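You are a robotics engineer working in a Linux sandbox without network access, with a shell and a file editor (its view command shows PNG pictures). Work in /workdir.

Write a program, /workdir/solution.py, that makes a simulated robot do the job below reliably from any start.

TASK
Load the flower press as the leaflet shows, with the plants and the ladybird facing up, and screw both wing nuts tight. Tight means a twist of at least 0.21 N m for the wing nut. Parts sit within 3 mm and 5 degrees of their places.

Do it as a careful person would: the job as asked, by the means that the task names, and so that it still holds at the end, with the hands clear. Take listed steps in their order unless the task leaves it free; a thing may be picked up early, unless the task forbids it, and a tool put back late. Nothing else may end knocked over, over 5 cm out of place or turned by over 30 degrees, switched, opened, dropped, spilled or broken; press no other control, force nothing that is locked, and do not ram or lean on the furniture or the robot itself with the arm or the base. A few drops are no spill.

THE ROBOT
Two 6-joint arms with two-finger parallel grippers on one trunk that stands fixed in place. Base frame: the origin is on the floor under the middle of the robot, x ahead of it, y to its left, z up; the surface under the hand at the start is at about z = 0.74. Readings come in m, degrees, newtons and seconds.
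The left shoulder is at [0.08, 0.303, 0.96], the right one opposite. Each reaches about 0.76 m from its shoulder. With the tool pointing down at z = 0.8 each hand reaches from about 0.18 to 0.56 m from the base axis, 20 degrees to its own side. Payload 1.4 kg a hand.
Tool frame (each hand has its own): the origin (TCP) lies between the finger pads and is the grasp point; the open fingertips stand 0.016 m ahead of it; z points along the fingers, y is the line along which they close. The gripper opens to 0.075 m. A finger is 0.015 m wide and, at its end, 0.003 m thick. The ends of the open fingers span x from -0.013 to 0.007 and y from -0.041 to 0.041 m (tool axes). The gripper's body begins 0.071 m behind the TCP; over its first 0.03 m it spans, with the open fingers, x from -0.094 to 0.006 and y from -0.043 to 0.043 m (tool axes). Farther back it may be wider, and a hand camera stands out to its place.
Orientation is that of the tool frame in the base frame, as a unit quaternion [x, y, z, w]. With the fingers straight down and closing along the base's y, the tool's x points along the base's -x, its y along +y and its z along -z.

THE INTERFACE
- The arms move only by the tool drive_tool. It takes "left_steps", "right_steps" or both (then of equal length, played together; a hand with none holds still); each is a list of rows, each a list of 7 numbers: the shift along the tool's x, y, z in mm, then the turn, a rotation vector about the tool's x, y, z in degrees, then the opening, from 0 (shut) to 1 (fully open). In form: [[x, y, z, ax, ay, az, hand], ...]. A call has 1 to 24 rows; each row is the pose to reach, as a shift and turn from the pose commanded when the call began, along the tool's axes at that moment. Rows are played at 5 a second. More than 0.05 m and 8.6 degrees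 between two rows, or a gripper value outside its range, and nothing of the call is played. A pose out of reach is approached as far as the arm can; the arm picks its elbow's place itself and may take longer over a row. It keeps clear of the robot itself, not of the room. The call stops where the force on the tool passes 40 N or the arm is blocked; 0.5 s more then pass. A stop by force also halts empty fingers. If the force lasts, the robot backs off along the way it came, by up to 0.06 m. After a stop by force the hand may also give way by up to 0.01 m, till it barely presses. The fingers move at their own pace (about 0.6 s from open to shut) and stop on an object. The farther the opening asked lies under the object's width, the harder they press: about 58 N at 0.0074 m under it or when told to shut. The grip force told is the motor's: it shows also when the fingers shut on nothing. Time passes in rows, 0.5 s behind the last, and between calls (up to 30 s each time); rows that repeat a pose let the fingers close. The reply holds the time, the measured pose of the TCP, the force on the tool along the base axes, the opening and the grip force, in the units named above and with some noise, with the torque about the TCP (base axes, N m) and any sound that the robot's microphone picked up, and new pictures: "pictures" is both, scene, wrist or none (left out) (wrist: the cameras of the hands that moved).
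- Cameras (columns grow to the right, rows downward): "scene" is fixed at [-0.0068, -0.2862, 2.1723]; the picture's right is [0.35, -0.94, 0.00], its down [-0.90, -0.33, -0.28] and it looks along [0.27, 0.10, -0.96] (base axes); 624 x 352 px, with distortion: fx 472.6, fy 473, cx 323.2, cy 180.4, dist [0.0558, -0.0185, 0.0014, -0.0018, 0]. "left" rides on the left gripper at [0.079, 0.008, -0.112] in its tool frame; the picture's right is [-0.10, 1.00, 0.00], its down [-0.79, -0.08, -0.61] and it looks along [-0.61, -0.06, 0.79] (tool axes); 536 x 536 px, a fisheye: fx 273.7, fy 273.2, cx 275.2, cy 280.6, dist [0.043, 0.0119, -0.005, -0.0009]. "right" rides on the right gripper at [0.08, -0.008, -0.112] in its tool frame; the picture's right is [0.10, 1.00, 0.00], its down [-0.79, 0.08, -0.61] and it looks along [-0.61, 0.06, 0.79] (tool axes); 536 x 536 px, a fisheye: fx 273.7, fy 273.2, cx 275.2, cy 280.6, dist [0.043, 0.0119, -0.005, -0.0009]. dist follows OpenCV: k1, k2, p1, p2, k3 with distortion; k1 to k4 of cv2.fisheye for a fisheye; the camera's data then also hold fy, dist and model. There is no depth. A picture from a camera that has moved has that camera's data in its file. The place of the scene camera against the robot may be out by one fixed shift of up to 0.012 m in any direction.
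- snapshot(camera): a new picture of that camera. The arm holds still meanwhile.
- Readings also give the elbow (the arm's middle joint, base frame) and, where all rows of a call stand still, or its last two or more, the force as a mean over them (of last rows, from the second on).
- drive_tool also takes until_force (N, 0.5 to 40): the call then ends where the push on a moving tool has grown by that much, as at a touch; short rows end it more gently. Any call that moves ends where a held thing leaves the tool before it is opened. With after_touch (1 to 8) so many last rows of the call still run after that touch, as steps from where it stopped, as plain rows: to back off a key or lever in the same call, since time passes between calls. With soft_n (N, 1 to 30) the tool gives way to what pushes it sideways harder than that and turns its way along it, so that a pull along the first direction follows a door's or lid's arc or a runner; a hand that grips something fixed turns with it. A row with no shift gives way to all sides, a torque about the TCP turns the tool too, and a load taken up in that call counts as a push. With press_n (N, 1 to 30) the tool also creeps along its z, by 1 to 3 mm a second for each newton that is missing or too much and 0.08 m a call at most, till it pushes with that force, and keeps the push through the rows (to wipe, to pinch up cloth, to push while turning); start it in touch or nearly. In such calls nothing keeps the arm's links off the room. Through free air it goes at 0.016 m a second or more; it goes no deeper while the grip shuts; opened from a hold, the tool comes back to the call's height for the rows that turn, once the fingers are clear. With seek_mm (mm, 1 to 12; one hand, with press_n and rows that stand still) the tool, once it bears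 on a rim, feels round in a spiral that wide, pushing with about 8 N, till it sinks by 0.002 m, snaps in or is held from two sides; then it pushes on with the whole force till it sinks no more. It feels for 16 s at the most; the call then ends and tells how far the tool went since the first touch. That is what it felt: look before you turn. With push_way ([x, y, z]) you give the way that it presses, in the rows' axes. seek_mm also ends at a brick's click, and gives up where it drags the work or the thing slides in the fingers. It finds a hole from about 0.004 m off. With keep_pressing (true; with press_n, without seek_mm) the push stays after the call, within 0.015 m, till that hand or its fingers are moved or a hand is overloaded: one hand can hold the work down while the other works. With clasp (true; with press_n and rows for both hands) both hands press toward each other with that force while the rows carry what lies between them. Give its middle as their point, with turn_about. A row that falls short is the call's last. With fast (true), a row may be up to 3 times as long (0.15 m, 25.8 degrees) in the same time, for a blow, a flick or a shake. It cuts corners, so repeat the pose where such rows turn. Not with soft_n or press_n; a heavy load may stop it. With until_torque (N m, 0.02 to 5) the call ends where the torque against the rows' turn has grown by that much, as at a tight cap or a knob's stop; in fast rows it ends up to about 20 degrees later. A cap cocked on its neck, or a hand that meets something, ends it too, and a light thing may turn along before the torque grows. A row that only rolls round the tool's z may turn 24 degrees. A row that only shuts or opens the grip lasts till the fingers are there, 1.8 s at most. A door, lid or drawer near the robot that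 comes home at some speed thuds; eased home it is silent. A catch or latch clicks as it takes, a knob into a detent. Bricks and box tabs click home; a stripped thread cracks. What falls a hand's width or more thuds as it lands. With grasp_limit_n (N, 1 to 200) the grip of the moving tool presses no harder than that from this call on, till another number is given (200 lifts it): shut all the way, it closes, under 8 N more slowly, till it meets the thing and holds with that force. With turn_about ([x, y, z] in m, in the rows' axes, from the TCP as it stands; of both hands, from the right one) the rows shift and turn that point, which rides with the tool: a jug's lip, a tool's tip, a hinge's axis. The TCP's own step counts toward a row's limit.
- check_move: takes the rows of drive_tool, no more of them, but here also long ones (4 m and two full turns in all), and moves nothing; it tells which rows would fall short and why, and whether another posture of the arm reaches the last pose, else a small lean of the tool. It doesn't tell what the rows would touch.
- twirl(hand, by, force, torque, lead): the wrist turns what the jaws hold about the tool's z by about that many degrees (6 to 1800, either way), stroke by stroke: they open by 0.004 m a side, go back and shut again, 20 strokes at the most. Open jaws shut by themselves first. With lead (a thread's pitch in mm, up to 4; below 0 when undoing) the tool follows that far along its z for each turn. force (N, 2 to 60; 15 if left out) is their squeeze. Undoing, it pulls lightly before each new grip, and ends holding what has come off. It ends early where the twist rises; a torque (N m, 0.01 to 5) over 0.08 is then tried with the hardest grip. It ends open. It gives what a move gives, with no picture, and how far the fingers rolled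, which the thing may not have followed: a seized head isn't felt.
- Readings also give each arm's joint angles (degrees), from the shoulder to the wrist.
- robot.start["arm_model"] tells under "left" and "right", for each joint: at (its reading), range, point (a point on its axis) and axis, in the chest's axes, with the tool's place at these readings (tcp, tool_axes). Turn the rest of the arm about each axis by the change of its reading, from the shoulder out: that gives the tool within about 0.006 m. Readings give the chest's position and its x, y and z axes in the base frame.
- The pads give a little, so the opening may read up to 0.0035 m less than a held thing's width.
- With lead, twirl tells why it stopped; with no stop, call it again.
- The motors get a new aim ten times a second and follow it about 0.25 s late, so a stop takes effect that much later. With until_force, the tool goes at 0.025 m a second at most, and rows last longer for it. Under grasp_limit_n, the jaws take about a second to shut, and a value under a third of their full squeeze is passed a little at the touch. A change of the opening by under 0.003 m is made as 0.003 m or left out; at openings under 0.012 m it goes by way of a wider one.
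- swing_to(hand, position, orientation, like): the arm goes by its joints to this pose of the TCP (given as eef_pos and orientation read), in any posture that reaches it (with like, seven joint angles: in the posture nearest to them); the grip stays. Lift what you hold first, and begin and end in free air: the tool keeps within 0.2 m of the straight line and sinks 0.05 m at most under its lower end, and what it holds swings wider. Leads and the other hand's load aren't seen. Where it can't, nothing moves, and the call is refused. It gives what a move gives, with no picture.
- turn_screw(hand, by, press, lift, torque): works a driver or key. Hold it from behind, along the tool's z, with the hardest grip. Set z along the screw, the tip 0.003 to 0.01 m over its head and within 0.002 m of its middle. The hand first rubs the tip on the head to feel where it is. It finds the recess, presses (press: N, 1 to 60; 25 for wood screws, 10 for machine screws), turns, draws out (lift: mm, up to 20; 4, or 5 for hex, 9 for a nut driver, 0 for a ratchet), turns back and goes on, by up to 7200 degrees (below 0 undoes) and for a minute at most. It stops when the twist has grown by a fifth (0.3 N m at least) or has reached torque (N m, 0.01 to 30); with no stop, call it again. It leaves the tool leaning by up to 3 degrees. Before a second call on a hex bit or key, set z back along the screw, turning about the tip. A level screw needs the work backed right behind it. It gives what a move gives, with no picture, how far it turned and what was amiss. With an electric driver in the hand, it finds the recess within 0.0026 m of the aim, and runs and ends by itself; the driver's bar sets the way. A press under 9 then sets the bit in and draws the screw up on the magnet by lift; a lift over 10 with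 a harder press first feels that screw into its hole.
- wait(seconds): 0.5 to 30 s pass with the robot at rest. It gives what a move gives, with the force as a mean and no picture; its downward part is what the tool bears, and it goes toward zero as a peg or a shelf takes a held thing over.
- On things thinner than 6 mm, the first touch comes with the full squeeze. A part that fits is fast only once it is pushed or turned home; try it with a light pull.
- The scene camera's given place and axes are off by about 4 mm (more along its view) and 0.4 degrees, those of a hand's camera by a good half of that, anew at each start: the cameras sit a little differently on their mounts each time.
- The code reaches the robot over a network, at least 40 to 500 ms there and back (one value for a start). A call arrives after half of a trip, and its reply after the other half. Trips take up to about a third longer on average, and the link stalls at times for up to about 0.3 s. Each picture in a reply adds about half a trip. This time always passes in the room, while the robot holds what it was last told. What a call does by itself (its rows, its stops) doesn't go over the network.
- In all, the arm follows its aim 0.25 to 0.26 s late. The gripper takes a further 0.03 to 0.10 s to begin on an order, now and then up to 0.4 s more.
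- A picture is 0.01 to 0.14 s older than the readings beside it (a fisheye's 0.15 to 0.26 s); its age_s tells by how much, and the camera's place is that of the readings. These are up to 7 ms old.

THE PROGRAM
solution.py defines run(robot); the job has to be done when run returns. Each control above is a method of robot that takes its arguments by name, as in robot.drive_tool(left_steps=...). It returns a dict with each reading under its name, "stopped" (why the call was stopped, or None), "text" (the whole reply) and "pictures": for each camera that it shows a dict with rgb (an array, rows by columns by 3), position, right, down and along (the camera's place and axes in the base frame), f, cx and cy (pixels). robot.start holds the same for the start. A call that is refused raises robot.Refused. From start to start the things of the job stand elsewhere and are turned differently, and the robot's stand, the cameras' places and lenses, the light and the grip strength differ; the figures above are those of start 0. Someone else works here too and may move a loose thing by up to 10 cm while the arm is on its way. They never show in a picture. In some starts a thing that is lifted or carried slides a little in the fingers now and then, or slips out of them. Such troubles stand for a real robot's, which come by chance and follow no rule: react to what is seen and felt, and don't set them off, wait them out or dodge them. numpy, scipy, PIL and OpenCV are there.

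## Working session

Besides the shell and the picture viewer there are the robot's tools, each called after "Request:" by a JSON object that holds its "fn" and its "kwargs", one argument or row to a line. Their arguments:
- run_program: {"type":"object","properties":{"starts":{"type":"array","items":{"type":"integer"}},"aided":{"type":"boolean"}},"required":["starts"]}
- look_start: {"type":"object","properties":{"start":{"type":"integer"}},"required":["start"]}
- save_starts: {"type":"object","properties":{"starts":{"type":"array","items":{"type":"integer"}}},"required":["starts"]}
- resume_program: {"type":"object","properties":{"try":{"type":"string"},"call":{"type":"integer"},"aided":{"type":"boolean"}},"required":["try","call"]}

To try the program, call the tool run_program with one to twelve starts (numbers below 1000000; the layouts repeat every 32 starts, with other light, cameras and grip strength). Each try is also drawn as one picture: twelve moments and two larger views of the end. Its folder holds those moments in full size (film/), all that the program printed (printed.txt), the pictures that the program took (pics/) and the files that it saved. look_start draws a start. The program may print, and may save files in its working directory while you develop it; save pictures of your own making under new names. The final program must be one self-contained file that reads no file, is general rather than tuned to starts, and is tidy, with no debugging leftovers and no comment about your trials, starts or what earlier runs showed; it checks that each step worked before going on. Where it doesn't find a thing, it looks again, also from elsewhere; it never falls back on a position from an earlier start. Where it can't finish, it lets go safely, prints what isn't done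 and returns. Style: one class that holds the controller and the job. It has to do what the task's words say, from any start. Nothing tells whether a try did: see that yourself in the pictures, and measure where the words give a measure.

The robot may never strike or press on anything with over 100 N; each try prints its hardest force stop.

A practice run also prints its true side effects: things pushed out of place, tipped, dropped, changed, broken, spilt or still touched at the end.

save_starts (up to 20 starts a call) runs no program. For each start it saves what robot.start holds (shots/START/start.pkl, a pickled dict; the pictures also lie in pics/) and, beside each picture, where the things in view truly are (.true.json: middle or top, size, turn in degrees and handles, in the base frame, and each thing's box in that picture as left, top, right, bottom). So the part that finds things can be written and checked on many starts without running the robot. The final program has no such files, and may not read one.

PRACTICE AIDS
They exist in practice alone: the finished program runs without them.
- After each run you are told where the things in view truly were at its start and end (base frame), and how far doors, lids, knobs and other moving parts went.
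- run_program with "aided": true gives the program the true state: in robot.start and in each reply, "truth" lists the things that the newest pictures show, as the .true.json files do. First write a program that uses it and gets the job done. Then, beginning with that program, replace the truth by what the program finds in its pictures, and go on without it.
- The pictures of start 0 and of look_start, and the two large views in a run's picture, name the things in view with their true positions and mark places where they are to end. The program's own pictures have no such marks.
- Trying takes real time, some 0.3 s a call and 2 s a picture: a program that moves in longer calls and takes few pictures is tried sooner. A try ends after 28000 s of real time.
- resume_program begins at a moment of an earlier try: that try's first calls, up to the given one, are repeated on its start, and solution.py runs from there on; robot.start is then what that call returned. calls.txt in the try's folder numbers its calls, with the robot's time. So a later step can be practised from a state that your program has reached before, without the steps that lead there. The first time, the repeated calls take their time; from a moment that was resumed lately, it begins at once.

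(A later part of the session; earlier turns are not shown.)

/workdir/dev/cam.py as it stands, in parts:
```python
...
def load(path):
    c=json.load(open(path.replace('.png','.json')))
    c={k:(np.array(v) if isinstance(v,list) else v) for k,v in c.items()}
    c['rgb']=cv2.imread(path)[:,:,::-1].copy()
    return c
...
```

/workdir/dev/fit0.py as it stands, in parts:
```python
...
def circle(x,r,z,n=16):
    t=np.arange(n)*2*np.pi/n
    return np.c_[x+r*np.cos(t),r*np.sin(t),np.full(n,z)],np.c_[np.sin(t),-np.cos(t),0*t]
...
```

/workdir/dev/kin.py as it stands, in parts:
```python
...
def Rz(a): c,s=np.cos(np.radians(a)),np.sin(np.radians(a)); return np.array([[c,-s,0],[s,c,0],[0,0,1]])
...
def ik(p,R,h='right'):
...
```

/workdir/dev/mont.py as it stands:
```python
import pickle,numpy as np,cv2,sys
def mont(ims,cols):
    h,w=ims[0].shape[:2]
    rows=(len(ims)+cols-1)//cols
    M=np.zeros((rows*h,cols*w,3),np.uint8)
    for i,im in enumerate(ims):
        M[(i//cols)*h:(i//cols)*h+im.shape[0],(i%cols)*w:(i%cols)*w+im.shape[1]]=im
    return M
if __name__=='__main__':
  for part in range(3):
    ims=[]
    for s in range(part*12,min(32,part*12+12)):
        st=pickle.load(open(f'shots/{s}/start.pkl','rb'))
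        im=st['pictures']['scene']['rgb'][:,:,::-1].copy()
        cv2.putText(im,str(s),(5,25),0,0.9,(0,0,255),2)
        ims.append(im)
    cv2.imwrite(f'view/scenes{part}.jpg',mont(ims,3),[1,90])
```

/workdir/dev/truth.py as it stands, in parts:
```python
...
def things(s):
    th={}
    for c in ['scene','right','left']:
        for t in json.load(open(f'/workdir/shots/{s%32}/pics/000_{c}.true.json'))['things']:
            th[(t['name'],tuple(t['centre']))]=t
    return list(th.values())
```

Request:
{"fn": "run_program", "kwargs": {
  "starts": [0,3,28],
  "aided": true
}}

```text
start 0: the program ran to its end; ended at 173 s after 91 calls; force stops 0; side effects: none; picture: runs/006_start0/film.png
truly, at the start (base frame, m): flower press base middle [0.423, -0.284, 0.762], turned 166.0 degrees; daisy blotter middle [0.424, -0.038, 0.753], turned -100.0 degrees; corrugated card middle [0.411, -0.466, 0.754], turned -79.0 degrees; fern blotter middle [0.5, -0.449, 0.753], turned -79.0 degrees; corrugated card middle [0.335, -0.022, 0.754], turned -100.0 degrees; ladybird board middle [0.512, -0.054, 0.756], turned -100.0 degrees; wing nut middle [0.588, -0.135, 0.747], turned -91.0 degrees; wing nut middle [0.302, -0.557, 0.747], turned -14.0 degrees; stubby screwdriver middle [0.283, 0.271, 0.792], turned 86.0 degrees; cross screw middle [0.283, 0.33, 0.752], turned 110.0 degrees; cross screw middle [0.283, 0.37, 0.752], turned 90.0 degrees; fittings stand middle [0.283, 0.379, 0.758], turned -90.0 degrees; name plate middle [0.283, 0.475, 0.762], turned -90.0 degrees; dinosaur stand middle [0.414, 0.42, 0.748], turned -90.0 degrees; orange rib middle [0.428, 0.185, 0.793], turned 0.0 degrees; tail spike piece middle [0.382, 0.185, 0.768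], turned 0.0 degrees
truly, at the end (base frame, m): flower press base middle [0.423, -0.284, 0.762], turned 166.0 degrees; daisy blotter middle [0.424, -0.038, 0.753], turned -100.0 degrees; corrugated card middle [0.411, -0.466, 0.754], turned -79.0 degrees; fern blotter middle [0.5, -0.449, 0.753], turned -79.0 degrees; corrugated card middle [0.335, -0.022, 0.754], turned -100.0 degrees; ladybird board middle [0.512, -0.054, 0.756], turned -100.0 degrees; wing nut middle [0.588, -0.135, 0.747], turned -91.0 degrees; wing nut middle [0.302, -0.557, 0.747], turned -14.0 degrees; stubby screwdriver middle [0.283, 0.271, 0.792], turned 86.0 degrees; cross screw middle [0.283, 0.33, 0.752], turned 110.0 degrees; cross screw middle [0.283, 0.37, 0.752], turned 90.0 degrees; fittings stand middle [0.283, 0.379, 0.758], turned -90.0 degrees; name plate middle [0.283, 0.475, 0.762], turned -90.0 degrees; dinosaur stand middle [0.414, 0.42, 0.748], turned -90.0 degrees; drying rest middle [0.455, -0.458, 0.746], turned -79.0 degrees; orange rib middle [0.428, 0.185, 0.793], turned 0.0 degrees
2 -3.7 -1.3] [-0.8  1.  -1. ] dq [-0.3  1.1 -1.   0.9  0.7  0.7] F [4.6, -0.1, 0.3] w 0.0751 0.1 None 110.6
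rand go [ 0.399  -0.2409  0.913 ] err [-1.3 -0.8  3.9] [ 0.8 -0.4  0.3] dq [-0.3 -1.   0.4  0.1 -0.7 -0.6] F [-4.0, -1.5, -0.7] w 0.0751 0.1 None 113.1
rand go [ 0.4353 -0.3263  0.9189] err [-0.5  6.1 -3.5] [0.5 1.4 1.2] dq [ 0.6  1.1 -0.9  1.2 -0.7 -0.3] F [3.8, 0.9, -0.7] w 0.0751 0.0 None 117.8
rand go [ 0.4707 -0.2859  0.8506] err [-1.1  1.9  4.4] [-0.6 -0.8  0. ] dq [ 0.4 -1.4  1.3 -0.6  0.6  0.4] F [-5.5, 0.4, -1.1] w 0.0751 0.1 None 120.4
rand go [ 0.363  -0.2247  0.9011] err [ 0.3 -3.3 -0.4] [-0.5  0.6 -0.9] dq [-0.4  0.6 -0.7  0.8  0.5  0.5] F [2.9, 0.7, 0.2] w 0.0751 0.1 None 125.5
rand go [ 0.4211 -0.3304  0.8886] err [-1.7  4.4  4.4] [ 0.4 -0.6  1. ] dq [ 0.5 -1.1  0.7 -0.1 -0.6 -0.5] F [-5.4, 1.3, -1.1] w 0.0751 0.0 None 131.2
rand go [ 0.4411 -0.212   0.9235] err [-0.2 -4.6 -3.4] [-0.8  1.5 -1.3] dq [-0.4  0.9 -0.9  1.3  0.9  0.5] F [2.5, -0.5, 1.2] w 0.0751 0.0 None 135.7
rand go [ 0.481  -0.2995  0.8696] err [-1.4  4.6  5. ] [ 1.  -0.4 -0.3] dq [ 0.3 -1.1  0.6 -0.1 -0.9  0.5] F [-5.0, 0.4, -0.6] w 0.0751 0.1 None 138.3
rand go [ 0.4565 -0.2747  0.8632] err [-2.  -0.5 -6.9] [-0.9  1.3 -0.2] dq [ 0.3  1.2 -0.3  0.2  0.9  0.6] F [4.8, -0.2, -0.7] w 0.0751 0.1 None 141.4
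rand go [ 0.4907 -0.3294  0.8643] err [-4.4 -0.8  7.4] [1.1 0.  0.4] dq [-0.4 -1.6  0.9  0.6 -1.  -0.7] F [-7.0, 0.0, -0.3] w 0.0751 0.1 None 144.2
rand go [ 0.4707 -0.2825  0.9006] err [ 3.1  0.8 -4. ] [-0.8  0.   0.8] dq [ 0.5  1.  -0.9 -0.1  0.8 -0.3] F [3.1, 0.2, -0.1] w 0.0751 0.1 None 146.3
rand go [ 0.479  -0.3162  0.8657] err [-3.1  4.3  8.1] [ 0.7 -0.1  0.8] dq [ 0.3 -1.3  0.5  0.7 -0.8 -0.5] F [-5.2, 0.4, -0.5] w 0.0751 0.1 None 148.7
rand go [ 0.396  -0.3474  0.9111] err [ 0.1  2.5 -2. ] [1.  1.1 0.6] dq [-0.1  1.  -1.   0.8 -1.2 -0.6] F [3.9, -0.4, -0.3] w 0.0751 0.0 None 152.3
rand go [ 0.4493 -0.3055  0.8837] err [-1.8  1.   4.5] [-0.8 -0.8 -0.4] dq [ 0.3 -1.5  1.2 -0.5  0.7  0.8] F [-4.4, 0.5, -1.7] w 0.0751 0.0 None 155.0
rand go [ 0.4364 -0.2987  0.8751] err [ 1.3  1.6 -6.1] [0.8 0.8 0.2] dq [-0.1  1.3 -0.7 -0.1 -0.8 -0.5] F [3.8, -0.7, 0.1] w 0.0751 0.0 None 158.3
rand go [ 0.3733 -0.2555  0.912 ] err [ 0.2 -3.5 -1.7] [-0.8  0.9 -1.1] dq [-0.4  1.  -0.7  0.8  0.5  0.7] F [3.7, 0.1, 0.2] w 0.0751 0.1 None 165.8
rand go [ 0.468  -0.2778  0.9128] err [-0.7  5.8 -0.2] [0.6 0.9 1.1] dq [ 0.5  0.5 -0.7  0.7 -0.8 -0.7] F [3.3, 1.3, 1.5] w 0.0751 0.1 None 172.9

start 3: the program ran to its end; ended at 154 s after 89 calls; force stops 0; side effects: none; picture: runs/006_start3/film.png
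truly, at the start (base frame, m): flower press base middle [0.38, -0.314, 0.762], turned -177.0 degrees; daisy blotter middle [0.394, -0.047, 0.753], turned -102.0 degrees; corrugated card middle [0.422, -0.453, 0.754], turned -108.0 degrees; fern blotter middle [0.508, -0.481, 0.753], turned -108.0 degrees; corrugated card middle [0.306, -0.028, 0.754], turned -102.0 degrees; ladybird board middle [0.481, -0.066, 0.756], turned -102.0 degrees; wing nut middle [0.431, -0.233, 0.747], turned 138.0 degrees; wing nut middle [0.51, -0.228, 0.747], turned 115.0 degrees; drying rest middle [0.394, -0.047, 0.746], turned -102.0 degrees; orange rib middle [0.378, 0.185, 0.793], turned 0.0 degrees; tail spike piece middle [0.332, 0.185, 0.768], turned 0.0 degrees; short leg frame middle [0.424, 0.185, 0.786], turned 0.0 degrees; slotted stand middle [0.378, 0.185, 0.747], turned -90.0 degrees; drying rest middle [0.465, -0.467, 0.746], turned -108.0 degrees; stubby screwdriver middle [0.233, 0.271, 0.792], turned 86.0 degrees; fittings stand middle [0.233, 0.379, 0.758], turned -90.0 degrees
truly, at the end (base frame, m): flower press base middle [0.38, -0.314, 0.762], turned -177.0 degrees; daisy blotter middle [0.394, -0.047, 0.753], turned -102.0 degrees; corrugated card middle [0.422, -0.453, 0.754], turned -108.0 degrees; fern blotter middle [0.508, -0.481, 0.753], turned -108.0 degrees; corrugated card middle [0.306, -0.028, 0.754], turned -102.0 degrees; ladybird board middle [0.481, -0.066, 0.756], turned -102.0 degrees; wing nut middle [0.431, -0.233, 0.747], turned 138.0 degrees; wing nut middle [0.51, -0.228, 0.747], turned 115.0 degrees; drying rest middle [0.465, -0.467, 0.746], turned -108.0 degrees; drying rest middle [0.394, -0.047, 0.746], turned -102.0 degrees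; orange rib middle [0.378, 0.185, 0.793], turned 0.0 degrees; tail spike piece middle [0.332, 0.185, 0.768], turned 0.0 degrees; short leg frame middle [0.424, 0.185, 0.786], turned 0.0 degrees; slotted stand middle [0.378, 0.185, 0.747], turned -90.0 degrees; stubby screwdriver middle [0.233, 0.271, 0.792], turned 86.0 degrees; flower press leaflet middle [0.693, -0.197, 0.873], turned -84.0 degrees
5 -5.2 -2.6] [-0.9  0.8 -1. ] dq [-0.5  0.9 -0.3  0.1  0.9  0.3] F [3.8, 0.3, 0.1] w 0.0751 0.1 None 98.1
rand go [ 0.356  -0.2709  0.913 ] err [-2.2 -2.1 -1.1] [ 0.9 -0.4  0.2] dq [-0.7 -1.   1.4 -1.  -0.8 -0.9] F [-4.6, -1.9, -1.2] w 0.0751 0.0 None 100.5
rand go [ 0.3923 -0.3563  0.9189] err [-2.   1.9 -4.1] [0.4 1.3 1.1] dq [ 0.   0.8 -0.3  0.6 -0.6 -0.8] F [3.5, -0.8, 0.7] w 0.0751 0.0 None 104.9
rand go [ 0.4277 -0.3159  0.8506] err [-3.1 -5.  -0.7] [-0.8 -0.5 -0.9] dq [-0.6 -1.2  1.9 -1.4  0.7  0.3] F [-4.3, -0.1, 0.0] w 0.0751 0.1 None 107.2
rand go [ 0.32   -0.2547  0.9011] err [ 0.4 -4.3 -2. ] [-0.6  0.8 -1. ] dq [-0.6  0.9 -0.4  0.3  0.5  0.2] F [3.2, -0.2, 0.4] w 0.0751 0.0 None 112.1
rand go [ 0.3781 -0.3604  0.8886] err [-1.1  2.3 -0.3] [ 0.1 -0.6  0.9] dq [ 0.3 -0.6  0.9 -0.7 -0.3 -0.7] F [-4.2, 1.4, -1.5] w 0.0751 0.0 None 117.7
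rand go [ 0.3981 -0.242   0.9235] err [ 0.6 -4.3 -4.8] [-0.6  1.2 -1.2] dq [-0.4  1.1 -0.5  0.4  0.7  0.6] F [4.2, 0.0, 0.1] w 0.0751 0.0 None 121.9
rand go [ 0.438  -0.3295  0.8696] err [-2.9  3.  -0.5] [ 0.7 -0.3 -0.3] dq [ 0.2 -0.8  1.4 -0.8 -0.7  0.4] F [-3.8, 0.7, -0.7] w 0.0751 0.0 None 124.1
rand go [ 0.4135 -0.3047  0.8632] err [ 1.9 -1.8 -8.5] [-1.1  0.8 -0.2] dq [ 0.3  1.5 -0.4 -0.8  1.1  0.8] F [4.9, -1.2, -0.9] w 0.0751 0.1 None 126.9
rand go [ 0.4477 -0.3594  0.8643] err [-4.3 -2.2  4.2] [0.7 0.  0.1] dq [-0.6 -1.1  0.8  0.4 -0.7 -0.7] F [-6.6, -0.2, -1.0] w 0.0751 0.1 None 129.6
rand go [ 0.4201 -0.307   0.9007] err [ 3.6 -0.8 -8.2] [0.5 0.6 0.3] dq [-0.3  1.7 -0.7 -0.5 -0.5 -0.6] F [5.6, 0.3, 0.4] w 0.0751 0.0 None 133.9
rand go [ 0.4042 -0.2723  0.8845] err [ 0.1 -4.4 -6.5] [-0.8  0.8 -1. ] dq [-0.5  1.4 -0.2 -0.1  0.7  0.5] F [4.3, -0.6, -0.7] w 0.0751 0.1 None 137.7
rand go [ 0.4366 -0.283   0.8657] err [-1.3 -1.7 -7.9] [-0.9  1.4 -0.4] dq [ 0.1  1.6 -0.5  0.3  0.8  0.4] F [5.0, 0.7, 1.3] w 0.0751 0.1 None 140.1
rand go [ 0.4215 -0.2993  0.8559] err [-1.5  2.5 -6.1] [0.5 1.2 1.2] dq [ 0.3  1.3 -0.4  0.3 -0.4 -0.9] F [4.5, 0.4, -0.9] w 0.0751 0.1 None 144.9
rand go [ 0.409  -0.2962  0.8837] err [-0.5 -4.7 -4.4] [-0.5  1.3 -1.3] dq [-0.4  1.2 -0.6  0.5  0.9  0.6] F [3.6, -0.8, -0.2] w 0.0751 0.0 None 149.1
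rand go [ 0.4214 -0.3226  0.9172] err [-2.3  0.4  1.4] [ 0.6 -0.7  0.4] dq [-0.1 -1.4  1.6 -0.9 -0.6 -0.7] F [-4.3, 0.2, -1.3] w 0.0751 0.0 None 151.5
rand go [ 0.3881 -0.346   0.8663] err [-0.8 -1.1 -4.7] [0.7 1.3 0.4] dq [-0.5  1.2 -0.5  0.4 -0.7 -0.8] F [4.1, -0.5, -0.4] w 0.0751 0.0 None 153.9

start 28: the program ran to its end; ended at 158 s after 91 calls; force stops 0; side effects: none; picture: runs/006_start28/film.png
truly, at the start (base frame, m): flower press base middle [0.425, -0.262, 0.762], turned -134.0 degrees; daisy blotter middle [0.443, -0.061, 0.753], turned -99.0 degrees; corrugated card middle [0.396, -0.476, 0.754], turned -89.0 degrees; fern blotter middle [0.486, -0.474, 0.753], turned -89.0 degrees; corrugated card middle [0.354, -0.046, 0.754], turned -99.0 degrees; ladybird board middle [0.531, -0.075, 0.756], turned -99.0 degrees; wing nut middle [0.327, -0.392, 0.747], turned 71.0 degrees; wing nut middle [0.387, -0.6, 0.747], turned -152.0 degrees; stubby screwdriver middle [0.283, 0.271, 0.792], turned 86.0 degrees; cross screw middle [0.283, 0.33, 0.752], turned 110.0 degrees; cross screw middle [0.283, 0.37, 0.752], turned 90.0 degrees; fittings stand middle [0.283, 0.379, 0.758], turned -90.0 degrees; name plate middle [0.283, 0.475, 0.762], turned -90.0 degrees; dinosaur stand middle [0.414, 0.42, 0.748], turned -90.0 degrees; orange rib middle [0.428, 0.185, 0.793], turned 0.0 degrees; tail spike piece middle [0.382, 0.185, 0.768], turned 0.0 degrees
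truly, at the end (base frame, m): flower press base middle [0.425, -0.262, 0.762], turned -134.0 degrees; daisy blotter middle [0.443, -0.061, 0.753], turned -99.0 degrees; corrugated card middle [0.396, -0.476, 0.754], turned -89.0 degrees; fern blotter middle [0.486, -0.474, 0.753], turned -89.0 degrees; corrugated card middle [0.354, -0.046, 0.754], turned -99.0 degrees; ladybird board middle [0.531, -0.075, 0.756], turned -99.0 degrees; wing nut middle [0.327, -0.392, 0.747], turned 71.0 degrees; wing nut middle [0.387, -0.6, 0.747], turned -152.0 degrees; stubby screwdriver middle [0.283, 0.271, 0.792], turned 86.0 degrees; cross screw middle [0.283, 0.33, 0.752], turned 110.0 degrees; cross screw middle [0.283, 0.37, 0.752], turned 90.0 degrees; fittings stand middle [0.283, 0.379, 0.758], turned -90.0 degrees; name plate middle [0.283, 0.475, 0.762], turned -90.0 degrees; dinosaur stand middle [0.414, 0.42, 0.748], turned -90.0 degrees; drying rest middle [0.443, -0.061, 0.746], turned -99.0 degrees; orange rib middle [0.428, 0.185, 0.793], turned 0.0 degrees
.2414  0.9102] err [ 1.8 -3.5 -2.4] [-0.9  1.2 -1. ] dq [-0.4  1.6 -1.4  1.   0.7  0.7] F [4.2, 0.4, 0.3] w 0.075 0.1 None 99.5
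rand go [ 0.401  -0.2189  0.913 ] err [-0.6 -1.1  1.8] [ 0.8 -0.1  0.4] dq [-0.4 -0.7  0.4 -0.1 -0.7 -0.8] F [-3.9, -1.5, -0.5] w 0.075 0.1 None 101.9
rand go [ 0.4373 -0.3043  0.9189] err [-0.1  2.4 -5.7] [0.4 1.3 1.4] dq [ 0.   1.2 -0.5  0.2 -0.9 -1. ] F [3.7, 0.8, 0.9] w 0.075 0.0 None 106.4
rand go [ 0.4727 -0.2639  0.8506] err [-0.2  1.6  3.9] [-0.6 -0.7 -0.4] dq [ 0.4 -1.1  0.9 -0.5  0.6  0.9] F [-5.8, 0.1, -0.4] w 0.075 0.2 None 108.9
rand go [ 0.365  -0.2027  0.9011] err [ 0.6 -3.6 -3.3] [-0.8  1.1 -1.4] dq [-0.4  1.2 -0.8  0.7  0.6  0.9] F [3.0, 0.4, 1.2] w 0.075 0.0 None 113.7
rand go [ 0.4231 -0.3084  0.8886] err [-2.5  4.5  1.6] [ 0.6 -0.3  1. ] dq [ 0.3 -0.8  0.9 -0.4 -0.7 -0.7] F [-5.4, 0.7, -0.3] w 0.075 0.1 None 119.3
rand go [ 0.4431 -0.19    0.9235] err [ 1.9 -2.7 -7.4] [-0.6  1.5 -1.3] dq [-0.2  1.8 -0.9  0.7  0.8  0.9] F [4.2, 1.2, 0.7] w 0.075 0.0 None 123.5
rand go [ 0.483  -0.2775  0.8696] err [-1.9  4.7  1.9] [ 0.8 -0.7 -0.3] dq [ 0.3 -1.3  1.8 -1.1 -0.8  0.6] F [-6.1, 0.6, -1.3] w 0.075 0.1 None 125.8
rand go [ 0.4585 -0.2527  0.8632] err [-2.7 -1.1 -9.7] [-0.9  1.9 -0.2] dq [ 0.2  1.7 -0.5  0.4  0.9  0.5] F [3.3, 0.2, -0.8] w 0.075 0.1 None 128.6
rand go [ 0.4927 -0.3074  0.8643] err [-2.1 -1.7  3.3] [ 0.7 -0.5  0.2] dq [-0.4 -1.4  1.6 -0.7 -0.7 -0.6] F [-6.0, -0.8, -0.3] w 0.075 0.1 None 131.2
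rand go [ 0.4727 -0.2605  0.9006] err [ 5.3  0.8 -9.4] [-0.7 -0.   0.6] dq [ 0.3  1.8 -1.  -0.7  0.7 -0.3] F [6.9, -0.8, 0.7] w 0.075 0.1 None 133.0
rand go [ 0.481  -0.2942  0.8657] err [-4.3  4.3  3.8] [1.  0.1 1.1] dq [ 0.3 -1.2  1.2  0.1 -1.  -0.8] F [-3.8, 0.3, 0.7] w 0.075 0.0 None 135.1
rand go [ 0.398  -0.3254  0.9111] err [ 0.1  1.6 -4.8] [0.7 1.6 0.3] dq [-0.1  1.6 -1.1  0.9 -0.9 -0.3] F [5.4, -0.2, 0.6] w 0.075 0.0 None 138.5
rand go [ 0.4513 -0.2835  0.8837] err [-2.2  1.9  0.2] [-0.9 -0.4 -0.3] dq [ 0.6 -1.   1.4 -0.8  0.9  1. ] F [-6.0, 0.6, -1.1] w 0.075 0.0 None 140.9
rand go [ 0.4384 -0.2767  0.8751] err [ 2.2  2.  -8.3] [1.  0.7 0.2] dq [-0.2  1.5 -0.5 -0.6 -1.  -0.6] F [5.5, 0.8, -1.1] w 0.075 0.0 None 144.1
rand go [ 0.3753 -0.2335  0.912 ] err [ 1.2 -3.7 -3.9] [-0.8  0.8 -1.3] dq [-0.4  1.4 -0.6  0.3  0.5  0.8] F [3.6, 1.7, 0.7] w 0.075 0.1 None 151.2
rand go [ 0.47   -0.2558  0.9128] err [-1.2  5.1 -3.1] [0.8 1.1 1. ] dq [ 0.3  0.7 -0.5  0.4 -0.9 -0.7] F [3.3, 1.7, 1.2] w 0.075 0.0 None 157.9
```

```bash
cd /workdir; cat > dev/ramp.py <<'E'
import sys,pickle;sys.path.insert(0,'dev')
from kin import *
np.set_printoptions(precision=2,suppress=True,linewidth=170)
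L=pickle.load(open(sys.argv[1]+'/log.pkl','rb'))
q0=L[1]['q']
for l in L:
    if l['tag']=='ramp' :
        r=l['r'];qm=ik(np.array(r['right_eef_pos']),Rot.from_quat(r['right_orientation']).as_matrix())
        print(l['q']-q0,qm-q0,'e',l['q']-qm)
E
python3 dev/ramp.py runs/006_start0
```

```text
[ 0. -0.  0. -0.  0.  0.] [-0.04 -0.76 -0.22 -0.14 -0.67 -0.48] e [0.04 0.76 0.22 0.14 0.67 0.48]
[ 0.06  0.2  -0.16  0.13  0.14  0.11] [ 0.09 -0.73 -0.25 -0.11 -0.44 -0.35] e [-0.03  0.93  0.09  0.24  0.58  0.46]
[ 0.12  0.4  -0.32  0.26  0.28  0.22] [ 0.09 -0.61 -0.43  0.08 -0.34 -0.24] e [0.03 1.01 0.11 0.18 0.62 0.46]
[ 0.18  0.6  -0.48  0.39  0.42  0.33] [ 0.1  -0.61 -0.43  0.08 -0.34 -0.22] e [ 0.08  1.21 -0.05  0.31  0.76  0.55]
[ 0.24  0.8  -0.64  0.52  0.56  0.44] [ 0.11 -0.12 -0.51  0.59 -0.34 -0.23] e [ 0.13  0.92 -0.13 -0.07  0.9   0.67]
[ 0.3   1.   -0.8   0.65  0.7   0.55] [ 0.12 -0.2  -0.38  0.43 -0.21  0.02] e [ 0.18  1.2  -0.42  0.22  0.91  0.53]
[ 0.36  1.2  -0.96  0.78  0.84  0.66] [ 0.17  0.09 -0.46  0.72  0.07  0.3 ] e [ 0.19  1.11 -0.5   0.06  0.77  0.36]
[ 0.42  1.4  -1.12  0.91  0.98  0.77] [ 0.11  0.18 -0.58  0.87  0.06  0.36] e [ 0.31  1.22 -0.54  0.04  0.92  0.41]
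[ 0.48  1.6  -1.28  1.04  1.12  0.88] [ 0.13  0.1  -0.44  0.7   0.07  0.38] e [ 0.35  1.5  -0.84  0.34  1.05  0.5 ]
[ 0.54  1.8  -1.44  1.17  1.26  0.99] [ 0.16  0.74 -0.95  1.18  0.34  0.3 ] e [ 0.38  1.06 -0.49 -0.01  0.92  0.69]
[ 0.6  2.  -1.6  1.3  1.4  1.1] [ 0.18  0.8  -0.97  1.16  0.56  0.66] e [ 0.42  1.2  -0.63  0.14  0.84  0.44]
[ 0.66  2.2  -1.76  1.43  1.54  1.21] [ 0.23  0.88 -0.98  1.25  0.77  0.83] e [ 0.43  1.32 -0.78  0.18  0.77  0.38]
[ 0.72  2.4  -1.92  1.56  1.68  1.32] [ 0.31  0.95 -0.93  1.14  0.88  0.91] e [ 0.41  1.45 -0.99  0.42  0.8   0.41]
[ 0.78  2.6  -2.08  1.69  1.82  1.43] [ 0.36  1.04 -0.92  1.17  0.98  0.84] e [ 0.42  1.56 -1.16  0.52  0.84  0.59]
[ 0.84  2.8  -2.24  1.82  1.96  1.54] [ 0.44  1.65 -1.76  1.66  1.18  0.94] e [ 0.4   1.15 -0.48  0.16  0.78  0.6 ]
[ 0.9   3.   -2.4   1.95  2.1   1.65] [ 0.49  1.73 -1.87  1.93  1.26  0.99] e [ 0.41  1.27 -0.53  0.02  0.84  0.66]
[ 0.9   3.   -2.4   1.95  2.1   1.65] [ 0.49  1.73 -1.87  1.93  1.26  0.99] e [ 0.41  1.27 -0.53  0.02  0.84  0.66]
[ 0.81  2.7  -2.16  1.76  1.89  1.49] [ 0.5   1.64 -1.74  1.78  1.27  0.99] e [ 0.31  1.06 -0.42 -0.02  0.62  0.49]
[ 0.72  2.4  -1.92  1.56  1.68  1.32] [ 0.5   1.64 -1.74  1.78  1.27  0.99] e [ 0.22  0.76 -0.18 -0.22  0.41  0.33]
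[ 0.63  2.1  -1.68  1.36  1.47  1.16] [ 0.47  1.64 -1.75  1.77  1.16  0.96] e [ 0.16  0.46  0.07 -0.4   0.31  0.2 ]
[ 0.54  1.8  -1.44  1.17  1.26  0.99] [ 0.48  1.64 -1.75  1.77  1.16  0.97] e [ 0.06  0.16  0.31 -0.6   0.1   0.02]
[ 0.45  1.5  -1.2   0.97  1.05  0.83] [ 0.42  1.61 -1.74  1.68  1.18  1.03] e [ 0.03 -0.11  0.54 -0.7  -0.13 -0.2 ]
[ 0.36  1.2  -0.96  0.78  0.84  0.66] [ 0.45  1.61 -1.74  1.68  1.18  1.05] e [-0.09 -0.41  0.78 -0.9  -0.34 -0.39]
[ 0.27  0.9  -0.72  0.58  0.63  0.5 ] [ 0.42  1.53 -1.29  1.18  1.08  0.91] e [-0.15 -0.63  0.57 -0.59 -0.45 -0.42]
[ 0.18  0.6  -0.48  0.39  0.42  0.33] [ 0.25  1.49 -1.25  1.04  0.99  0.62] e [-0.07 -0.89  0.77 -0.65 -0.57 -0.29]
[ 0.09  0.3  -0.24  0.19  0.21  0.16] [ 0.24  1.6  -1.43  1.23  0.97  0.62] e [-0.15 -1.3   1.19 -1.03 -0.76 -0.45]
[ 0. -0.  0. -0.  0.  0.] [ 0.23  1.58 -1.02  1.03  0.72  0.38] e [-0.23 -1.58  1.02 -1.03 -0.72 -0.38]
[-0.09 -0.3   0.24 -0.19 -0.21 -0.16] [ 0.18  1.39 -0.91  0.85  0.41  0.43] e [-0.27 -1.69  1.15 -1.04 -0.62 -0.6 ]
[-0.18 -0.6   0.48 -0.39 -0.42 -0.33] [ 0.16  1.02 -0.44  0.39  0.34  0.18] e [-0.34 -1.62  0.92 -0.78 -0.76 -0.51]
[-0.27 -0.9   0.72 -0.59 -0.63 -0.49] [ 0.09  0.62 -0.31  0.37 -0.09  0.1 ] e [-0.36 -1.52  1.03 -0.95 -0.54 -0.6 ]
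[-0.36 -1.2   0.96 -0.78 -0.84 -0.66] [ 0.14  0.13  0.26 -0.04 -0.04 -0.19] e [-0.5  -1.33  0.7  -0.74 -0.8  -0.47]
[-0.45 -1.5   1.2  -0.98 -1.05 -0.83] [ 0.02 -0.36  0.82 -0.4  -0.47 -0.43] e [-0.47 -1.14  0.38 -0.58 -0.58 -0.39]
[-0.54 -1.8   1.44 -1.17 -1.26 -0.99] [-0.01 -0.45  0.89 -0.5  -0.46 -0.45] e [-0.53 -1.35  0.55 -0.67 -0.8  -0.54]
[-0.63 -2.1   1.68 -1.36 -1.47 -1.15] [-0.05 -0.78  1.03 -0.66 -0.53 -0.38] e [-0.58 -1.32  0.65 -0.7  -0.94 -0.78]
[-0.72 -2.4   1.92 -1.56 -1.68 -1.32] [-0.3  -0.99  1.25 -0.94 -0.96 -0.62] e [-0.42 -1.41  0.67 -0.62 -0.72 -0.7 ]
[-0.81 -2.7   2.16 -1.75 -1.89 -1.48] [-0.31 -1.26  1.29 -0.95 -1.05 -0.98] e [-0.5  -1.44  0.87 -0.81 -0.84 -0.51]
[-0.9  -3.    2.4  -1.95 -2.1  -1.65] [-0.33 -1.26  1.26 -0.94 -1.16 -0.99] e [-0.57 -1.74  1.14 -1.01 -0.94 -0.66]
```

```bash
cd /workdir; python3 -c "
import sys,pickle,cv2;sys.path.insert(0,'dev')
from mont import mont
ims=[]
for s in range(32):
    st=pickle.load(open(f'shots/{s}/start.pkl','rb'))
    im=cv2.resize(st['pictures']['right']['rgb'][60:380,40:536,::-1],None,fx=.62,fy=.62,interpolation=cv2.INTER_AREA)
    cv2.putText(im,str(s),(5,20),0,0.6,(0,0,255),2);ims.append(im)
cv2.imwrite('view/a.jpg',mont(ims,6),[1,90])
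"
```

```text
(no output)
```

View /workdir/view/a.jpg

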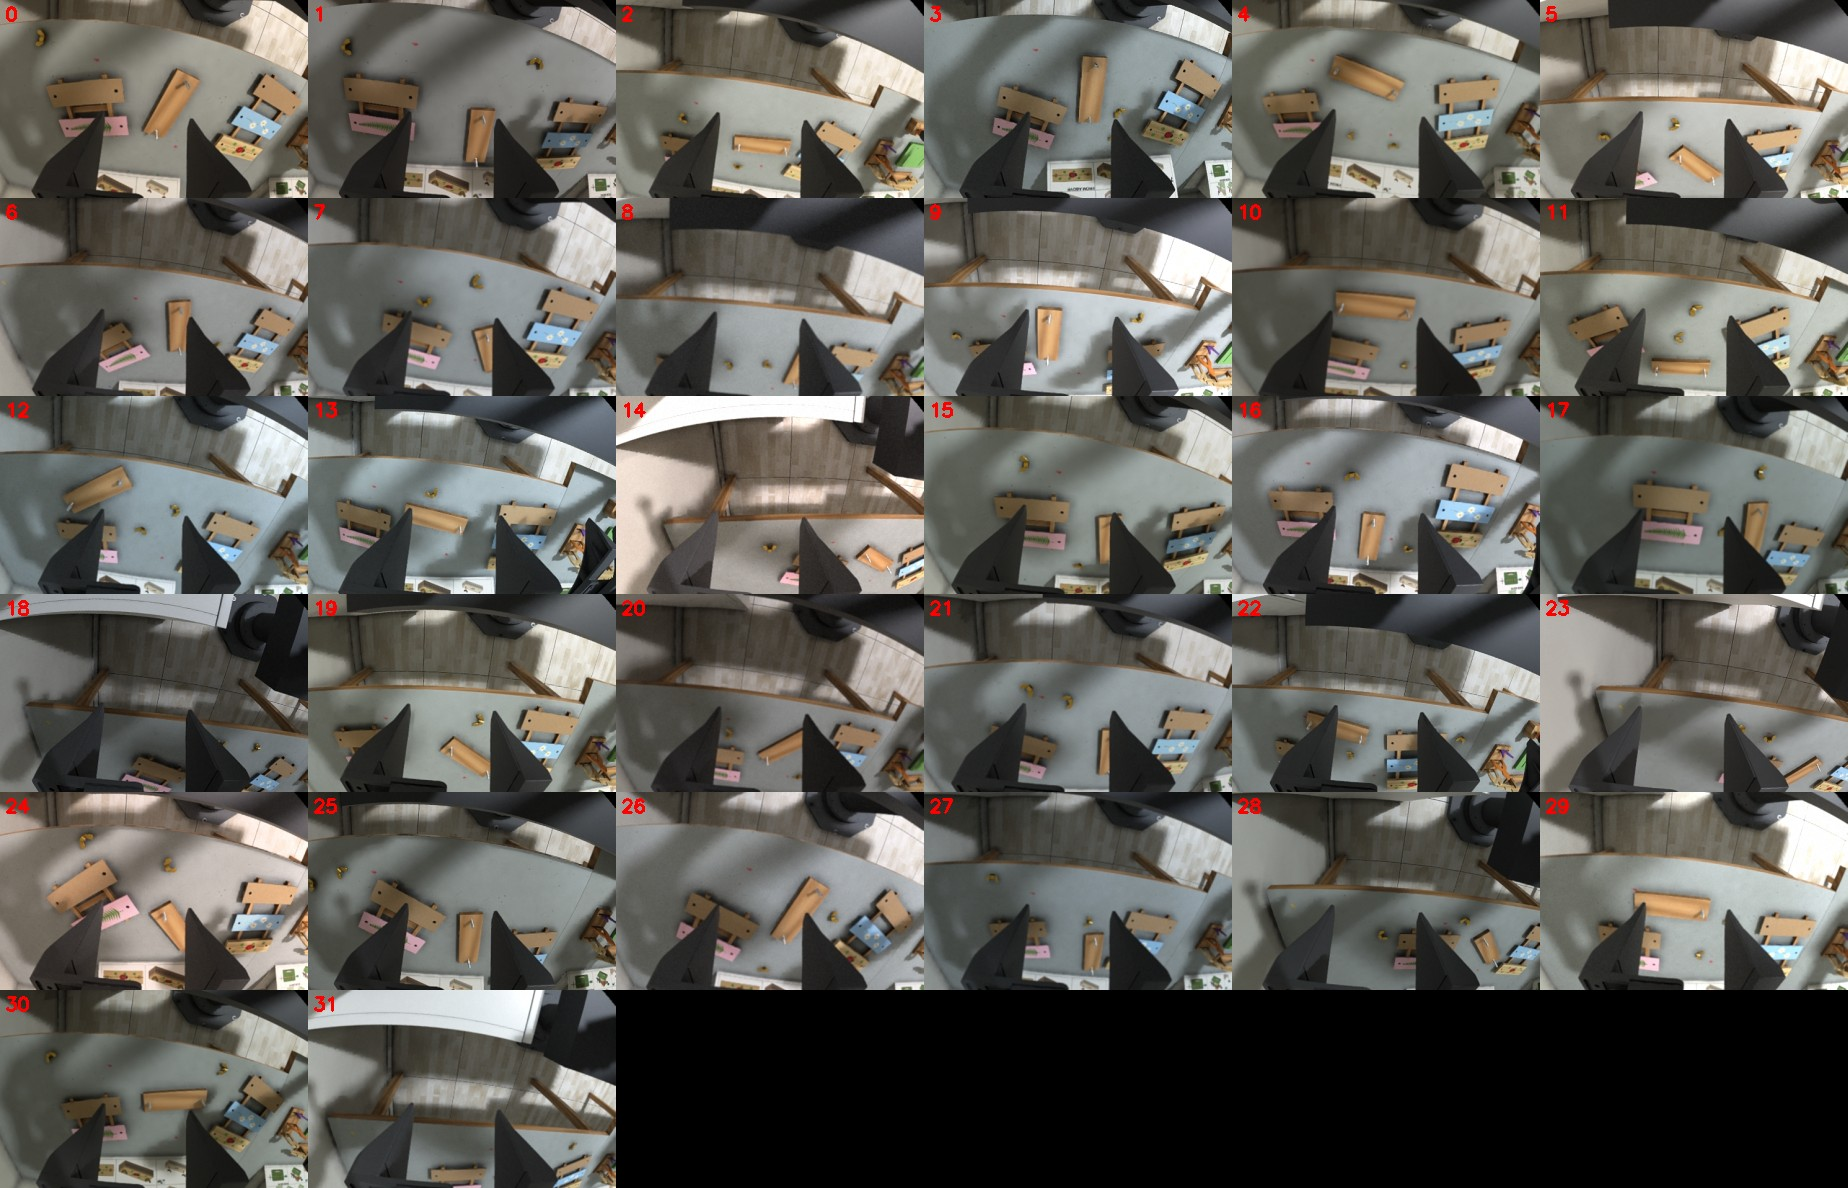

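```bash
cd /workdir; cat > dev/vis.py <<'E'
import numpy as np, cv2
from types import SimpleNamespace as NS
from kin import *
TABLE=0.74; LENGTH=0.165; WIDTH=0.054; HOLE_X=0.068; HOLE_R=0.00375; BOLT_R=0.003; BOLT_TOP=0.045; BASE_H=0.012
def pose(R=None,p=(0,0,0)):
    T=np.eye(4); T[:3,:3]=np.eye(3) if R is None else R; T[:3,3]=p; return T
def inv(T): return pose(T[:3,:3].T,-T[:3,:3].T@T[:3,3])
def apply(T,P): return np.asarray(P)@T[:3,:3].T+T[:3,3]
def twist(x): return pose(Rot.from_rotvec(x[:3]).as_matrix(),x[3:])
def untwist(T): return np.r_[Rot.from_matrix(T[:3,:3]).as_rotvec(),T[:3,3]]
def project(v,q):
    r=np.hypot(q[...,0],q[...,1]); th=np.arctan2(r,q[...,2]); t2=th*th; k=v.dist
    s=th*(1+t2*(k[0]+t2*(k[1]+t2*(k[2]+t2*k[3]))))/np.maximum(r,1e-12)
    return np.stack([v.fx*q[...,0]*s+v.cx,v.fy*q[...,1]*s+v.cy],-1)
def sample(img,u,mode=cv2.INTER_LINEAR,border=0):
    u=np.asarray(u,np.float32); sh=u.shape[:-1]; u=u.reshape(-1,sh[-1],2)
    return cv2.remap(img,u[...,0],u[...,1],mode,borderMode=cv2.BORDER_CONSTANT,borderValue=border).reshape(sh+img.shape[2:])
def hull_mask(v,P,grow):
    m=np.zeros(v.rgb.shape[:2],np.uint8)
    P=np.asarray(P,float); t=np.linspace(0,1,9)[:,None,None,None]
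    u=project(v,(P[None,:,None]*t+P[None,None,:]*(1-t)).reshape(-1,3))
    cv2.fillConvexPoly(m,cv2.convexHull(np.round(u).astype(np.int32)),1)
    return cv2.dilate(m,np.ones((2*grow+1,2*grow+1),np.uint8))>0 if grow else m>0
def make_view(r,h='right'):
    c=r['pictures'][h]
    v=NS(fx=c['f'],fy=c['fy'],cx=c['cx'],cy=c['cy'],dist=np.array(c['dist']),rgb=np.asarray(c['rgb']))
    U,_,Vt=np.linalg.svd(np.array([c['right'],c['down'],c['along']]).T)
    v.cam=pose(U@Vt,c['position'])
    v.tool=pose(Rot.from_quat(r[h+'_orientation']).as_matrix(),r[h+'_eef_pos'])
    v.width=r[h+'_width']
    v.img=cv2.GaussianBlur(v.rgb.astype(np.float32),(0,0),0.6)
    im=cv2.GaussianBlur(v.rgb.astype(np.float32),(0,0),1.0)+6
    v.chroma=np.dstack([np.log(im[...,0]/im[...,1]),np.log(im[...,2]/im[...,1])])
    M=inv(v.cam)@v.tool
    Y,X=np.mgrid[:v.rgb.shape[0],:v.rgb.shape[1]]
    v.hidden=(np.hypot(X-v.cx,Y-v.cy)>292)
    for s in (-1,1):
        w=v.width/2
        v.hidden|=hull_mask(v,apply(M,[[x,s*y,z] for x,y,z in [(.001,w,.016),(-.008,w,.016),(.001,w+.004,.016),(.006,w,-.005),(-.085,w,-.066),(.006,w,-.066),(.006,w+.028,-.066),(.006,w+.022,-.045),(.006,w+.008,-.01)]]),5)
    v.hidden[368:,105:440]=True
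    return v
def line(a,b,out,n):
    a=np.array(a,float);b=np.array(b,float);t=(np.arange(n)+.5)/n
    return a+t[:,None]*(b-a),np.tile((b-a)/np.linalg.norm(b-a),(n,1)),np.tile(out,(n,1))
def ring(c,r,t):
    N=np.c_[np.cos(t),np.sin(t),0*t]
    return np.array(c)+r*N,np.c_[-N[:,1],N[:,0],0*t],N
def slab_edges(eye,z0,z1,fine,holes=True,f=274):
    """(points, tangents, outward, sigma px, kind)"""
    C=np.array([[1,-1],[1,1],[-1,1],[-1,-1]])*[LENGTH/2,WIDTH/2];E=[]
    for i in range(4):
        a,b=C[i],C[(i+1)%4];d=b-a;L=np.linalg.norm(d);d=d/L;o=np.array([d[1],-d[0],0]);n=int(L/.004)
        a=a+d*.002;b=b-d*.002
        side=(eye[:2]-a)@o[:2];mid=np.r_[(a+b)/2,z1]
        w=f*max(side,0)*(z1-z0)/np.hypot(side,eye[2]-z1)/np.linalg.norm(eye-mid)
        if side<=0: E.append((*line([*a,z1],[*b,z1],o,n),.3,0))
        elif not fine: E.append((*line([*a,z0],[*b,z0],o,n),.5,0))
        elif w<3.5: E.append((*line([*a,(z0+z1)/2],[*b,(z0+z1)/2],o,n),.3+w,0))
        else:
            E.append((*line([*a,z0],[*b,z0],o,n),.6,0));E.append((*line([*a,z1],[*b,z1],o,n),.45,1))
    if holes and fine:
        for x in (-HOLE_X,HOLE_X): E.append((*ring([x,0,z1],HOLE_R,np.arange(14)*2*np.pi/14),.25,2))
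    return E
def bolt_edges(eye,z0):
    E=[]
    for x in (-HOLE_X,HOLE_X):
        d=eye[:2]-[x,0];a=np.arctan2(d[1],d[0]);r=np.linalg.norm(d);top=BOLT_TOP-.0008
        span=r*(top-z0)/(eye[2]-z0)
        n=int(min(8,span/.0015))
        if n and r>2*BOLT_R:
            for s in (-1,1):
                b=a+s*np.arccos(BOLT_R/r);o=np.array([np.cos(b),np.sin(b),0]);c=np.array([x,0,0])+BOLT_R*o
                E.append((*line(c+[0,0,z0+.002],c+[0,0,top],o,n),.3,3))
        t=a+np.pi+np.linspace(-1.3,1.3,7) if n else np.arange(12)*np.pi/6
        E.append((*ring([x,0,top],BOLT_R,t),.3,4))
    return E
def gather(E):
    return [np.concatenate([e[k] for e in E]) for k in range(3)]+[np.concatenate([np.full(len(e[0]),e[k]) for e in E]) for k in (3,4)]
def find_edges(v,T,P,Tg,N,reach,member=None):
    q=apply(T,P);u=project(v,q);d=project(v,apply(T,P+1e-4*Tg))-u
    d/=np.linalg.norm(d,axis=1)[:,None]+1e-12;n=np.c_[-d[:,1],d[:,0]]
    n*=np.where(((project(v,apply(T,P+1e-4*N))-u)*n).sum(1)<0,-1,1)[:,None]
    st=.25 if member is None else .5
    s=np.arange(-reach,reach+.01,st);m=u[:,None]+s[None,:,None]*n[:,None]
    if member is None:
        g=sum(sample(v.img,m+(.6*n+k*d)[:,None],cv2.INTER_CUBIC)-sample(v.img,m+(-.6*n+k*d)[:,None],cv2.INTER_CUBIC) for k in (-.5,.5))/2
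        lum=g.mean(2,keepdims=True)
        g=np.linalg.norm(.5*lum+2*(g-lum),axis=2)
    else:
        g=sum(sample(member,m+(-k*n)[:,None])-sample(member,m+(k*n)[:,None]) for k in (1,2.5))*20
    hid=sample(v.hidden.astype(np.float32),m,cv2.INTER_NEAREST,1)>0
    peak=np.zeros(g.shape,bool);peak[:,1:-1]=(g[:,1:-1]>=g[:,:-2])&(g[:,1:-1]>g[:,2:])
    sc=np.where(peak&~hid,g,0)*np.exp(-.5*(s/(.8*reach))**2)
    k=np.clip(sc.argmax(1),1,len(s)-2);i=np.arange(len(k));a,b,c=g[i,k-1],g[i,k],g[i,k+1]
    off=s[k]+st*np.clip((a-c)/np.minimum(2*(a-2*b+c),-1e-6),-.5,.5)
    seen=~hid[:,len(s)//2]&(q[:,2]>0)
    return u+off[:,None]*n,n,np.where((sc[i,k]>0)&seen,b*b/(b*b+36),0),seen
def jac(v,T,P,n):
    q=apply(T,P);u=project(v,q)
    G=np.stack([((project(v,q+1e-5*e)-u)*n).sum(1)/1e-5 for e in T[:3,:3].T],1)
    return u,np.c_[np.cross(P,G),G]
def fit(v,T0,model,sig,member,reaches=(10,6,3),start=None):
    T=T0.copy() if start is None else start.copy();W=np.diag(1/np.array(sig,float)**2)
    for reach,fine in [(r,False) for r in reaches]+[(2.5,True),(2,True),(1.5,True)]:
        P,Tg,N,sg,kind=gather(model(inv(T)[:3,3],fine))
        m,n,w0,seen=find_edges(v,T,P,Tg,N,reach,None if fine else member)
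        for it in range(6):
            u,J=jac(v,T,P,n);r=((m-u)*n).sum(1)
            sc=(sg if fine else np.maximum(.7,reach/5))*(3 if it<2 else 1.5)
            w=w0/(1+(r/sc)**2)/(sg if fine else 1.)**2/4
            H=(J.T*w)@J
            T=T@twist(np.linalg.solve(H+W,(J.T*w)@r-W@untwist(inv(T0)@T)))
    good=(w0>.3)&(abs(r)<np.maximum(.7,sg))
    return NS(T=T,H=H,r=r,kind=kind,good=good,seen=seen,m=m,n=n,P=P,w=w,score=good.sum()/max(seen.sum(),1))
def membership(v,T,z):
    X,Y=np.meshgrid(np.linspace(-.07,.07,29),np.linspace(-.02,.02,9))
    u=project(v,apply(T,np.dstack([X,Y,0*X+z])));ok=sample(v.hidden.astype(np.float32),u,cv2.INTER_NEAREST,1)==0
    if ok.sum()<10: return None
    c0=np.median(sample(v.chroma,u)[ok],0);d=c0-v.grey
    return np.exp(-.5*((v.chroma-c0)**2).sum(2)/(.45**2*(d@d))).astype(np.float32)
def draw(v,fits,scale=2):
    im=cv2.resize(v.rgb[:,:,::-1],None,fx=scale,fy=scale,interpolation=cv2.INTER_CUBIC).copy()
    cs,_=cv2.findContours(cv2.resize(v.hidden.astype(np.uint8),None,fx=scale,fy=scale,interpolation=0),cv2.RETR_LIST,1);cv2.drawContours(im,cs,-1,(255,0,255),1)
    for f in fits:
        for u,g,s in zip(project(v,apply(f.T,f.P)),f.good,f.seen):
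            if s: cv2.circle(im,tuple(np.round((u+.5)*scale-.5).astype(int)),1,(0,255,0) if g else (0,0,255),-1)
    return im
E
cat > dev/cal1.py <<'E'
import sys,pickle;sys.path.insert(0,'dev')
from vis import *;from truth import things;from mont import mont
np.set_printoptions(precision=2,suppress=True,linewidth=170)
s=int(sys.argv[1]);L=[l for l in pickle.load(open(f'runs/006_start{s}/log.pkl','rb')) if l['r'].get('pictures')]
th=[t for t in things(s) if any(w in t['name'] for w in ['base','blotter','card','lady'])]
out=[];ims=[];E=np.eye(4)
for i,l in enumerate(L):
    v=make_view(l['r']);v.grey=np.median(v.chroma[~v.hidden],0);fs={}
    El=E.copy()
    for k,t in sorted(enumerate(th),key=lambda kt:'base' not in kt[1]['name']):
        base='base' in t['name'];z0=0 if base else .012;z1=.012 if base else .012+t['size'][2]
        model=(lambda e,f:slab_edges(e,0,.012,f,False)+(bolt_edges(e,.012) if f else [])) if base else (lambda e,f:slab_edges(e,z0,z1,f))
        W=pose(Rz(t['yaw']),[*t['centre'][:2],.74]);T0=inv(v.cam@El)@W
        best=None
        for d in ([(0,0)] if not base else [(0,0),(.012,0),(-.012,0),(0,.012),(0,-.012),(.02,.015),(-.02,.015),(.02,-.015),(-.02,-.015)]):
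            T1=T0@pose(None,[*d,0]);mem=membership(v,T1,z1)
            if mem is None: continue
            f=fit(v,T0,model,[.04,.04,.1,.03,.03,.01] if base else [.01,.01,.03,.01,.01,.005],mem,(16,10,6,3) if base else (8,5,3),T1)
            if best is None or f.score>best.score: best=f
            if f.score>.8: break
        if best is None or best.score<.55 or best.seen.mean()<.6: continue
        fs[k]=best
        if base:
            El=inv(v.cam)@W@inv(best.T)
            if i<2: E=El
    out.append(dict(tag=l['tag'],cam=v.cam,tool=v.tool,fits=fs,qc=l['q'],v=NS(fx=v.fx,fy=v.fy,cx=v.cx,cy=v.cy,dist=v.dist)))
    if i in (1,27,28,29,30,31): ims.append(draw(v,fs.values(),1.3))
print([ (len(o['fits'])) for o in out]);print(np.array([np.mean([f.score for f in o['fits'].values()]) for o in out]))
for kd in range(5):
    r=np.concatenate([f.r[(f.kind==kd)&f.seen&(f.w>0)] for o in out for f in o['fits'].values()]);print(kd,len(r),np.percentile(r,[16,50,84]))
pickle.dump((th,out),open(f'view/cal{s}.pkl','wb'))
cv2.imwrite('view/a.jpg',mont(ims,3),[1,90])
E
time python3 dev/cal1.py 28;python3 dev/cal1.py 3; python3 dev/cal1.py 0
```

```text
[3, 2, 3, 3, 2, 2, 2, 2, 3, 2, 2, 2, 3, 2, 2, 2, 2, 2, 2, 2, 3, 3, 2, 2, 3, 3, 5, 3, 3, 3, 2, 2, 5, 4, 4, 3, 3, 3, 3, 4, 2, 4, 3, 4, 3, 4, 5, 3, 4, 3, 3, 2]
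[0.96 0.97 0.97 0.96 0.98 0.95 0.94 0.96 0.98 0.96 0.96 0.97 0.96 0.97 0.98 0.98 0.96 0.97 0.96 0.99 0.96 0.97 0.98 0.95 0.97 0.97 0.96 0.97 0.96 0.95 0.98 0.97 0.97
 0.97 0.98 0.98 0.97 0.95 0.93 0.98 0.97 0.96 0.98 0.94 0.96 0.96 0.98 0.95 0.95 0.97 0.97 0.97]
0 14552 [-0.25 -0.02  0.18]
1 611 [-0.12  0.03  0.17]
2 2375 [-0.43 -0.22 -0.06]
3 1077 [-0.37 -0.05  0.19]
4 703 [-0.82 -0.15  0.21]
[6, 5, 5, 5, 3, 5, 4, 4, 5, 5, 4, 4, 5, 5, 4, 5, 5, 5, 3, 5, 5, 5, 4, 5, 5, 5, 6, 3, 2, 3, 1, 1, 5, 4, 5, 2, 5, 3, 2, 3, 3, 4, 5, 3, 5, 3, 5, 2, 1, 3, 6, 3]
[0.99 0.99 0.97 0.99 0.99 0.99 0.98 0.98 0.98 0.98 0.97 0.98 0.99 0.99 0.97 0.98 0.97 0.98 0.99 0.99 0.99 0.98 0.98 0.98 0.99 0.98 0.98 0.96 0.98 0.97 0.99 0.97 0.98
 0.98 0.98 0.9  1.   0.98 0.94 0.98 0.96 0.97 0.95 0.95 0.98 0.96 0.99 0.93 0.84 0.96 0.99 0.97]
0 20181 [-0.42 -0.04  0.15]
1 598 [-0.26 -0.06  0.09]
2 3627 [-0.3  -0.15 -0.02]
3 1086 [-0.57 -0.13  0.2 ]
4 662 [-0.83 -0.22  0.1 ]
[5, 4, 5, 4, 4, 4, 3, 4, 4, 4, 3, 4, 4, 4, 4, 4, 4, 4, 4, 4, 5, 4, 4, 4, 4, 4, 6, 3, 2, 3, 3, 1, 4, 5, 4, 2, 3, 3, 2, 3, 3, 4, 4, 3, 4, 4, 5, 3, 4, 3, 2, 3]
[0.97 0.94 0.94 0.93 0.96 0.92 0.9  0.9  0.96 0.94 0.93 0.94 0.96 0.94 0.94 0.93 0.93 0.94 0.95 0.92 0.96 0.95 0.93 0.93 0.94 0.94 0.98 0.91 0.98 0.95 0.98 0.86 0.97
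 0.96 0.93 0.96 0.97 0.91 0.98 0.97 0.94 0.95 0.93 0.96 0.97 0.96 0.94 0.94 0.96 0.97 0.95 0.97]
0 18277 [-0.24 -0.02  0.17]
1 671 [-0.2  -0.03  0.1 ]
2 3537 [-0.45 -0.25 -0.09]
3 1132 [-0.92 -0.12  0.18]
4 661 [-0.93 -0.26  0.09]
real	0m6.530s
user	0m6.085s
sys	0m0.291s
```

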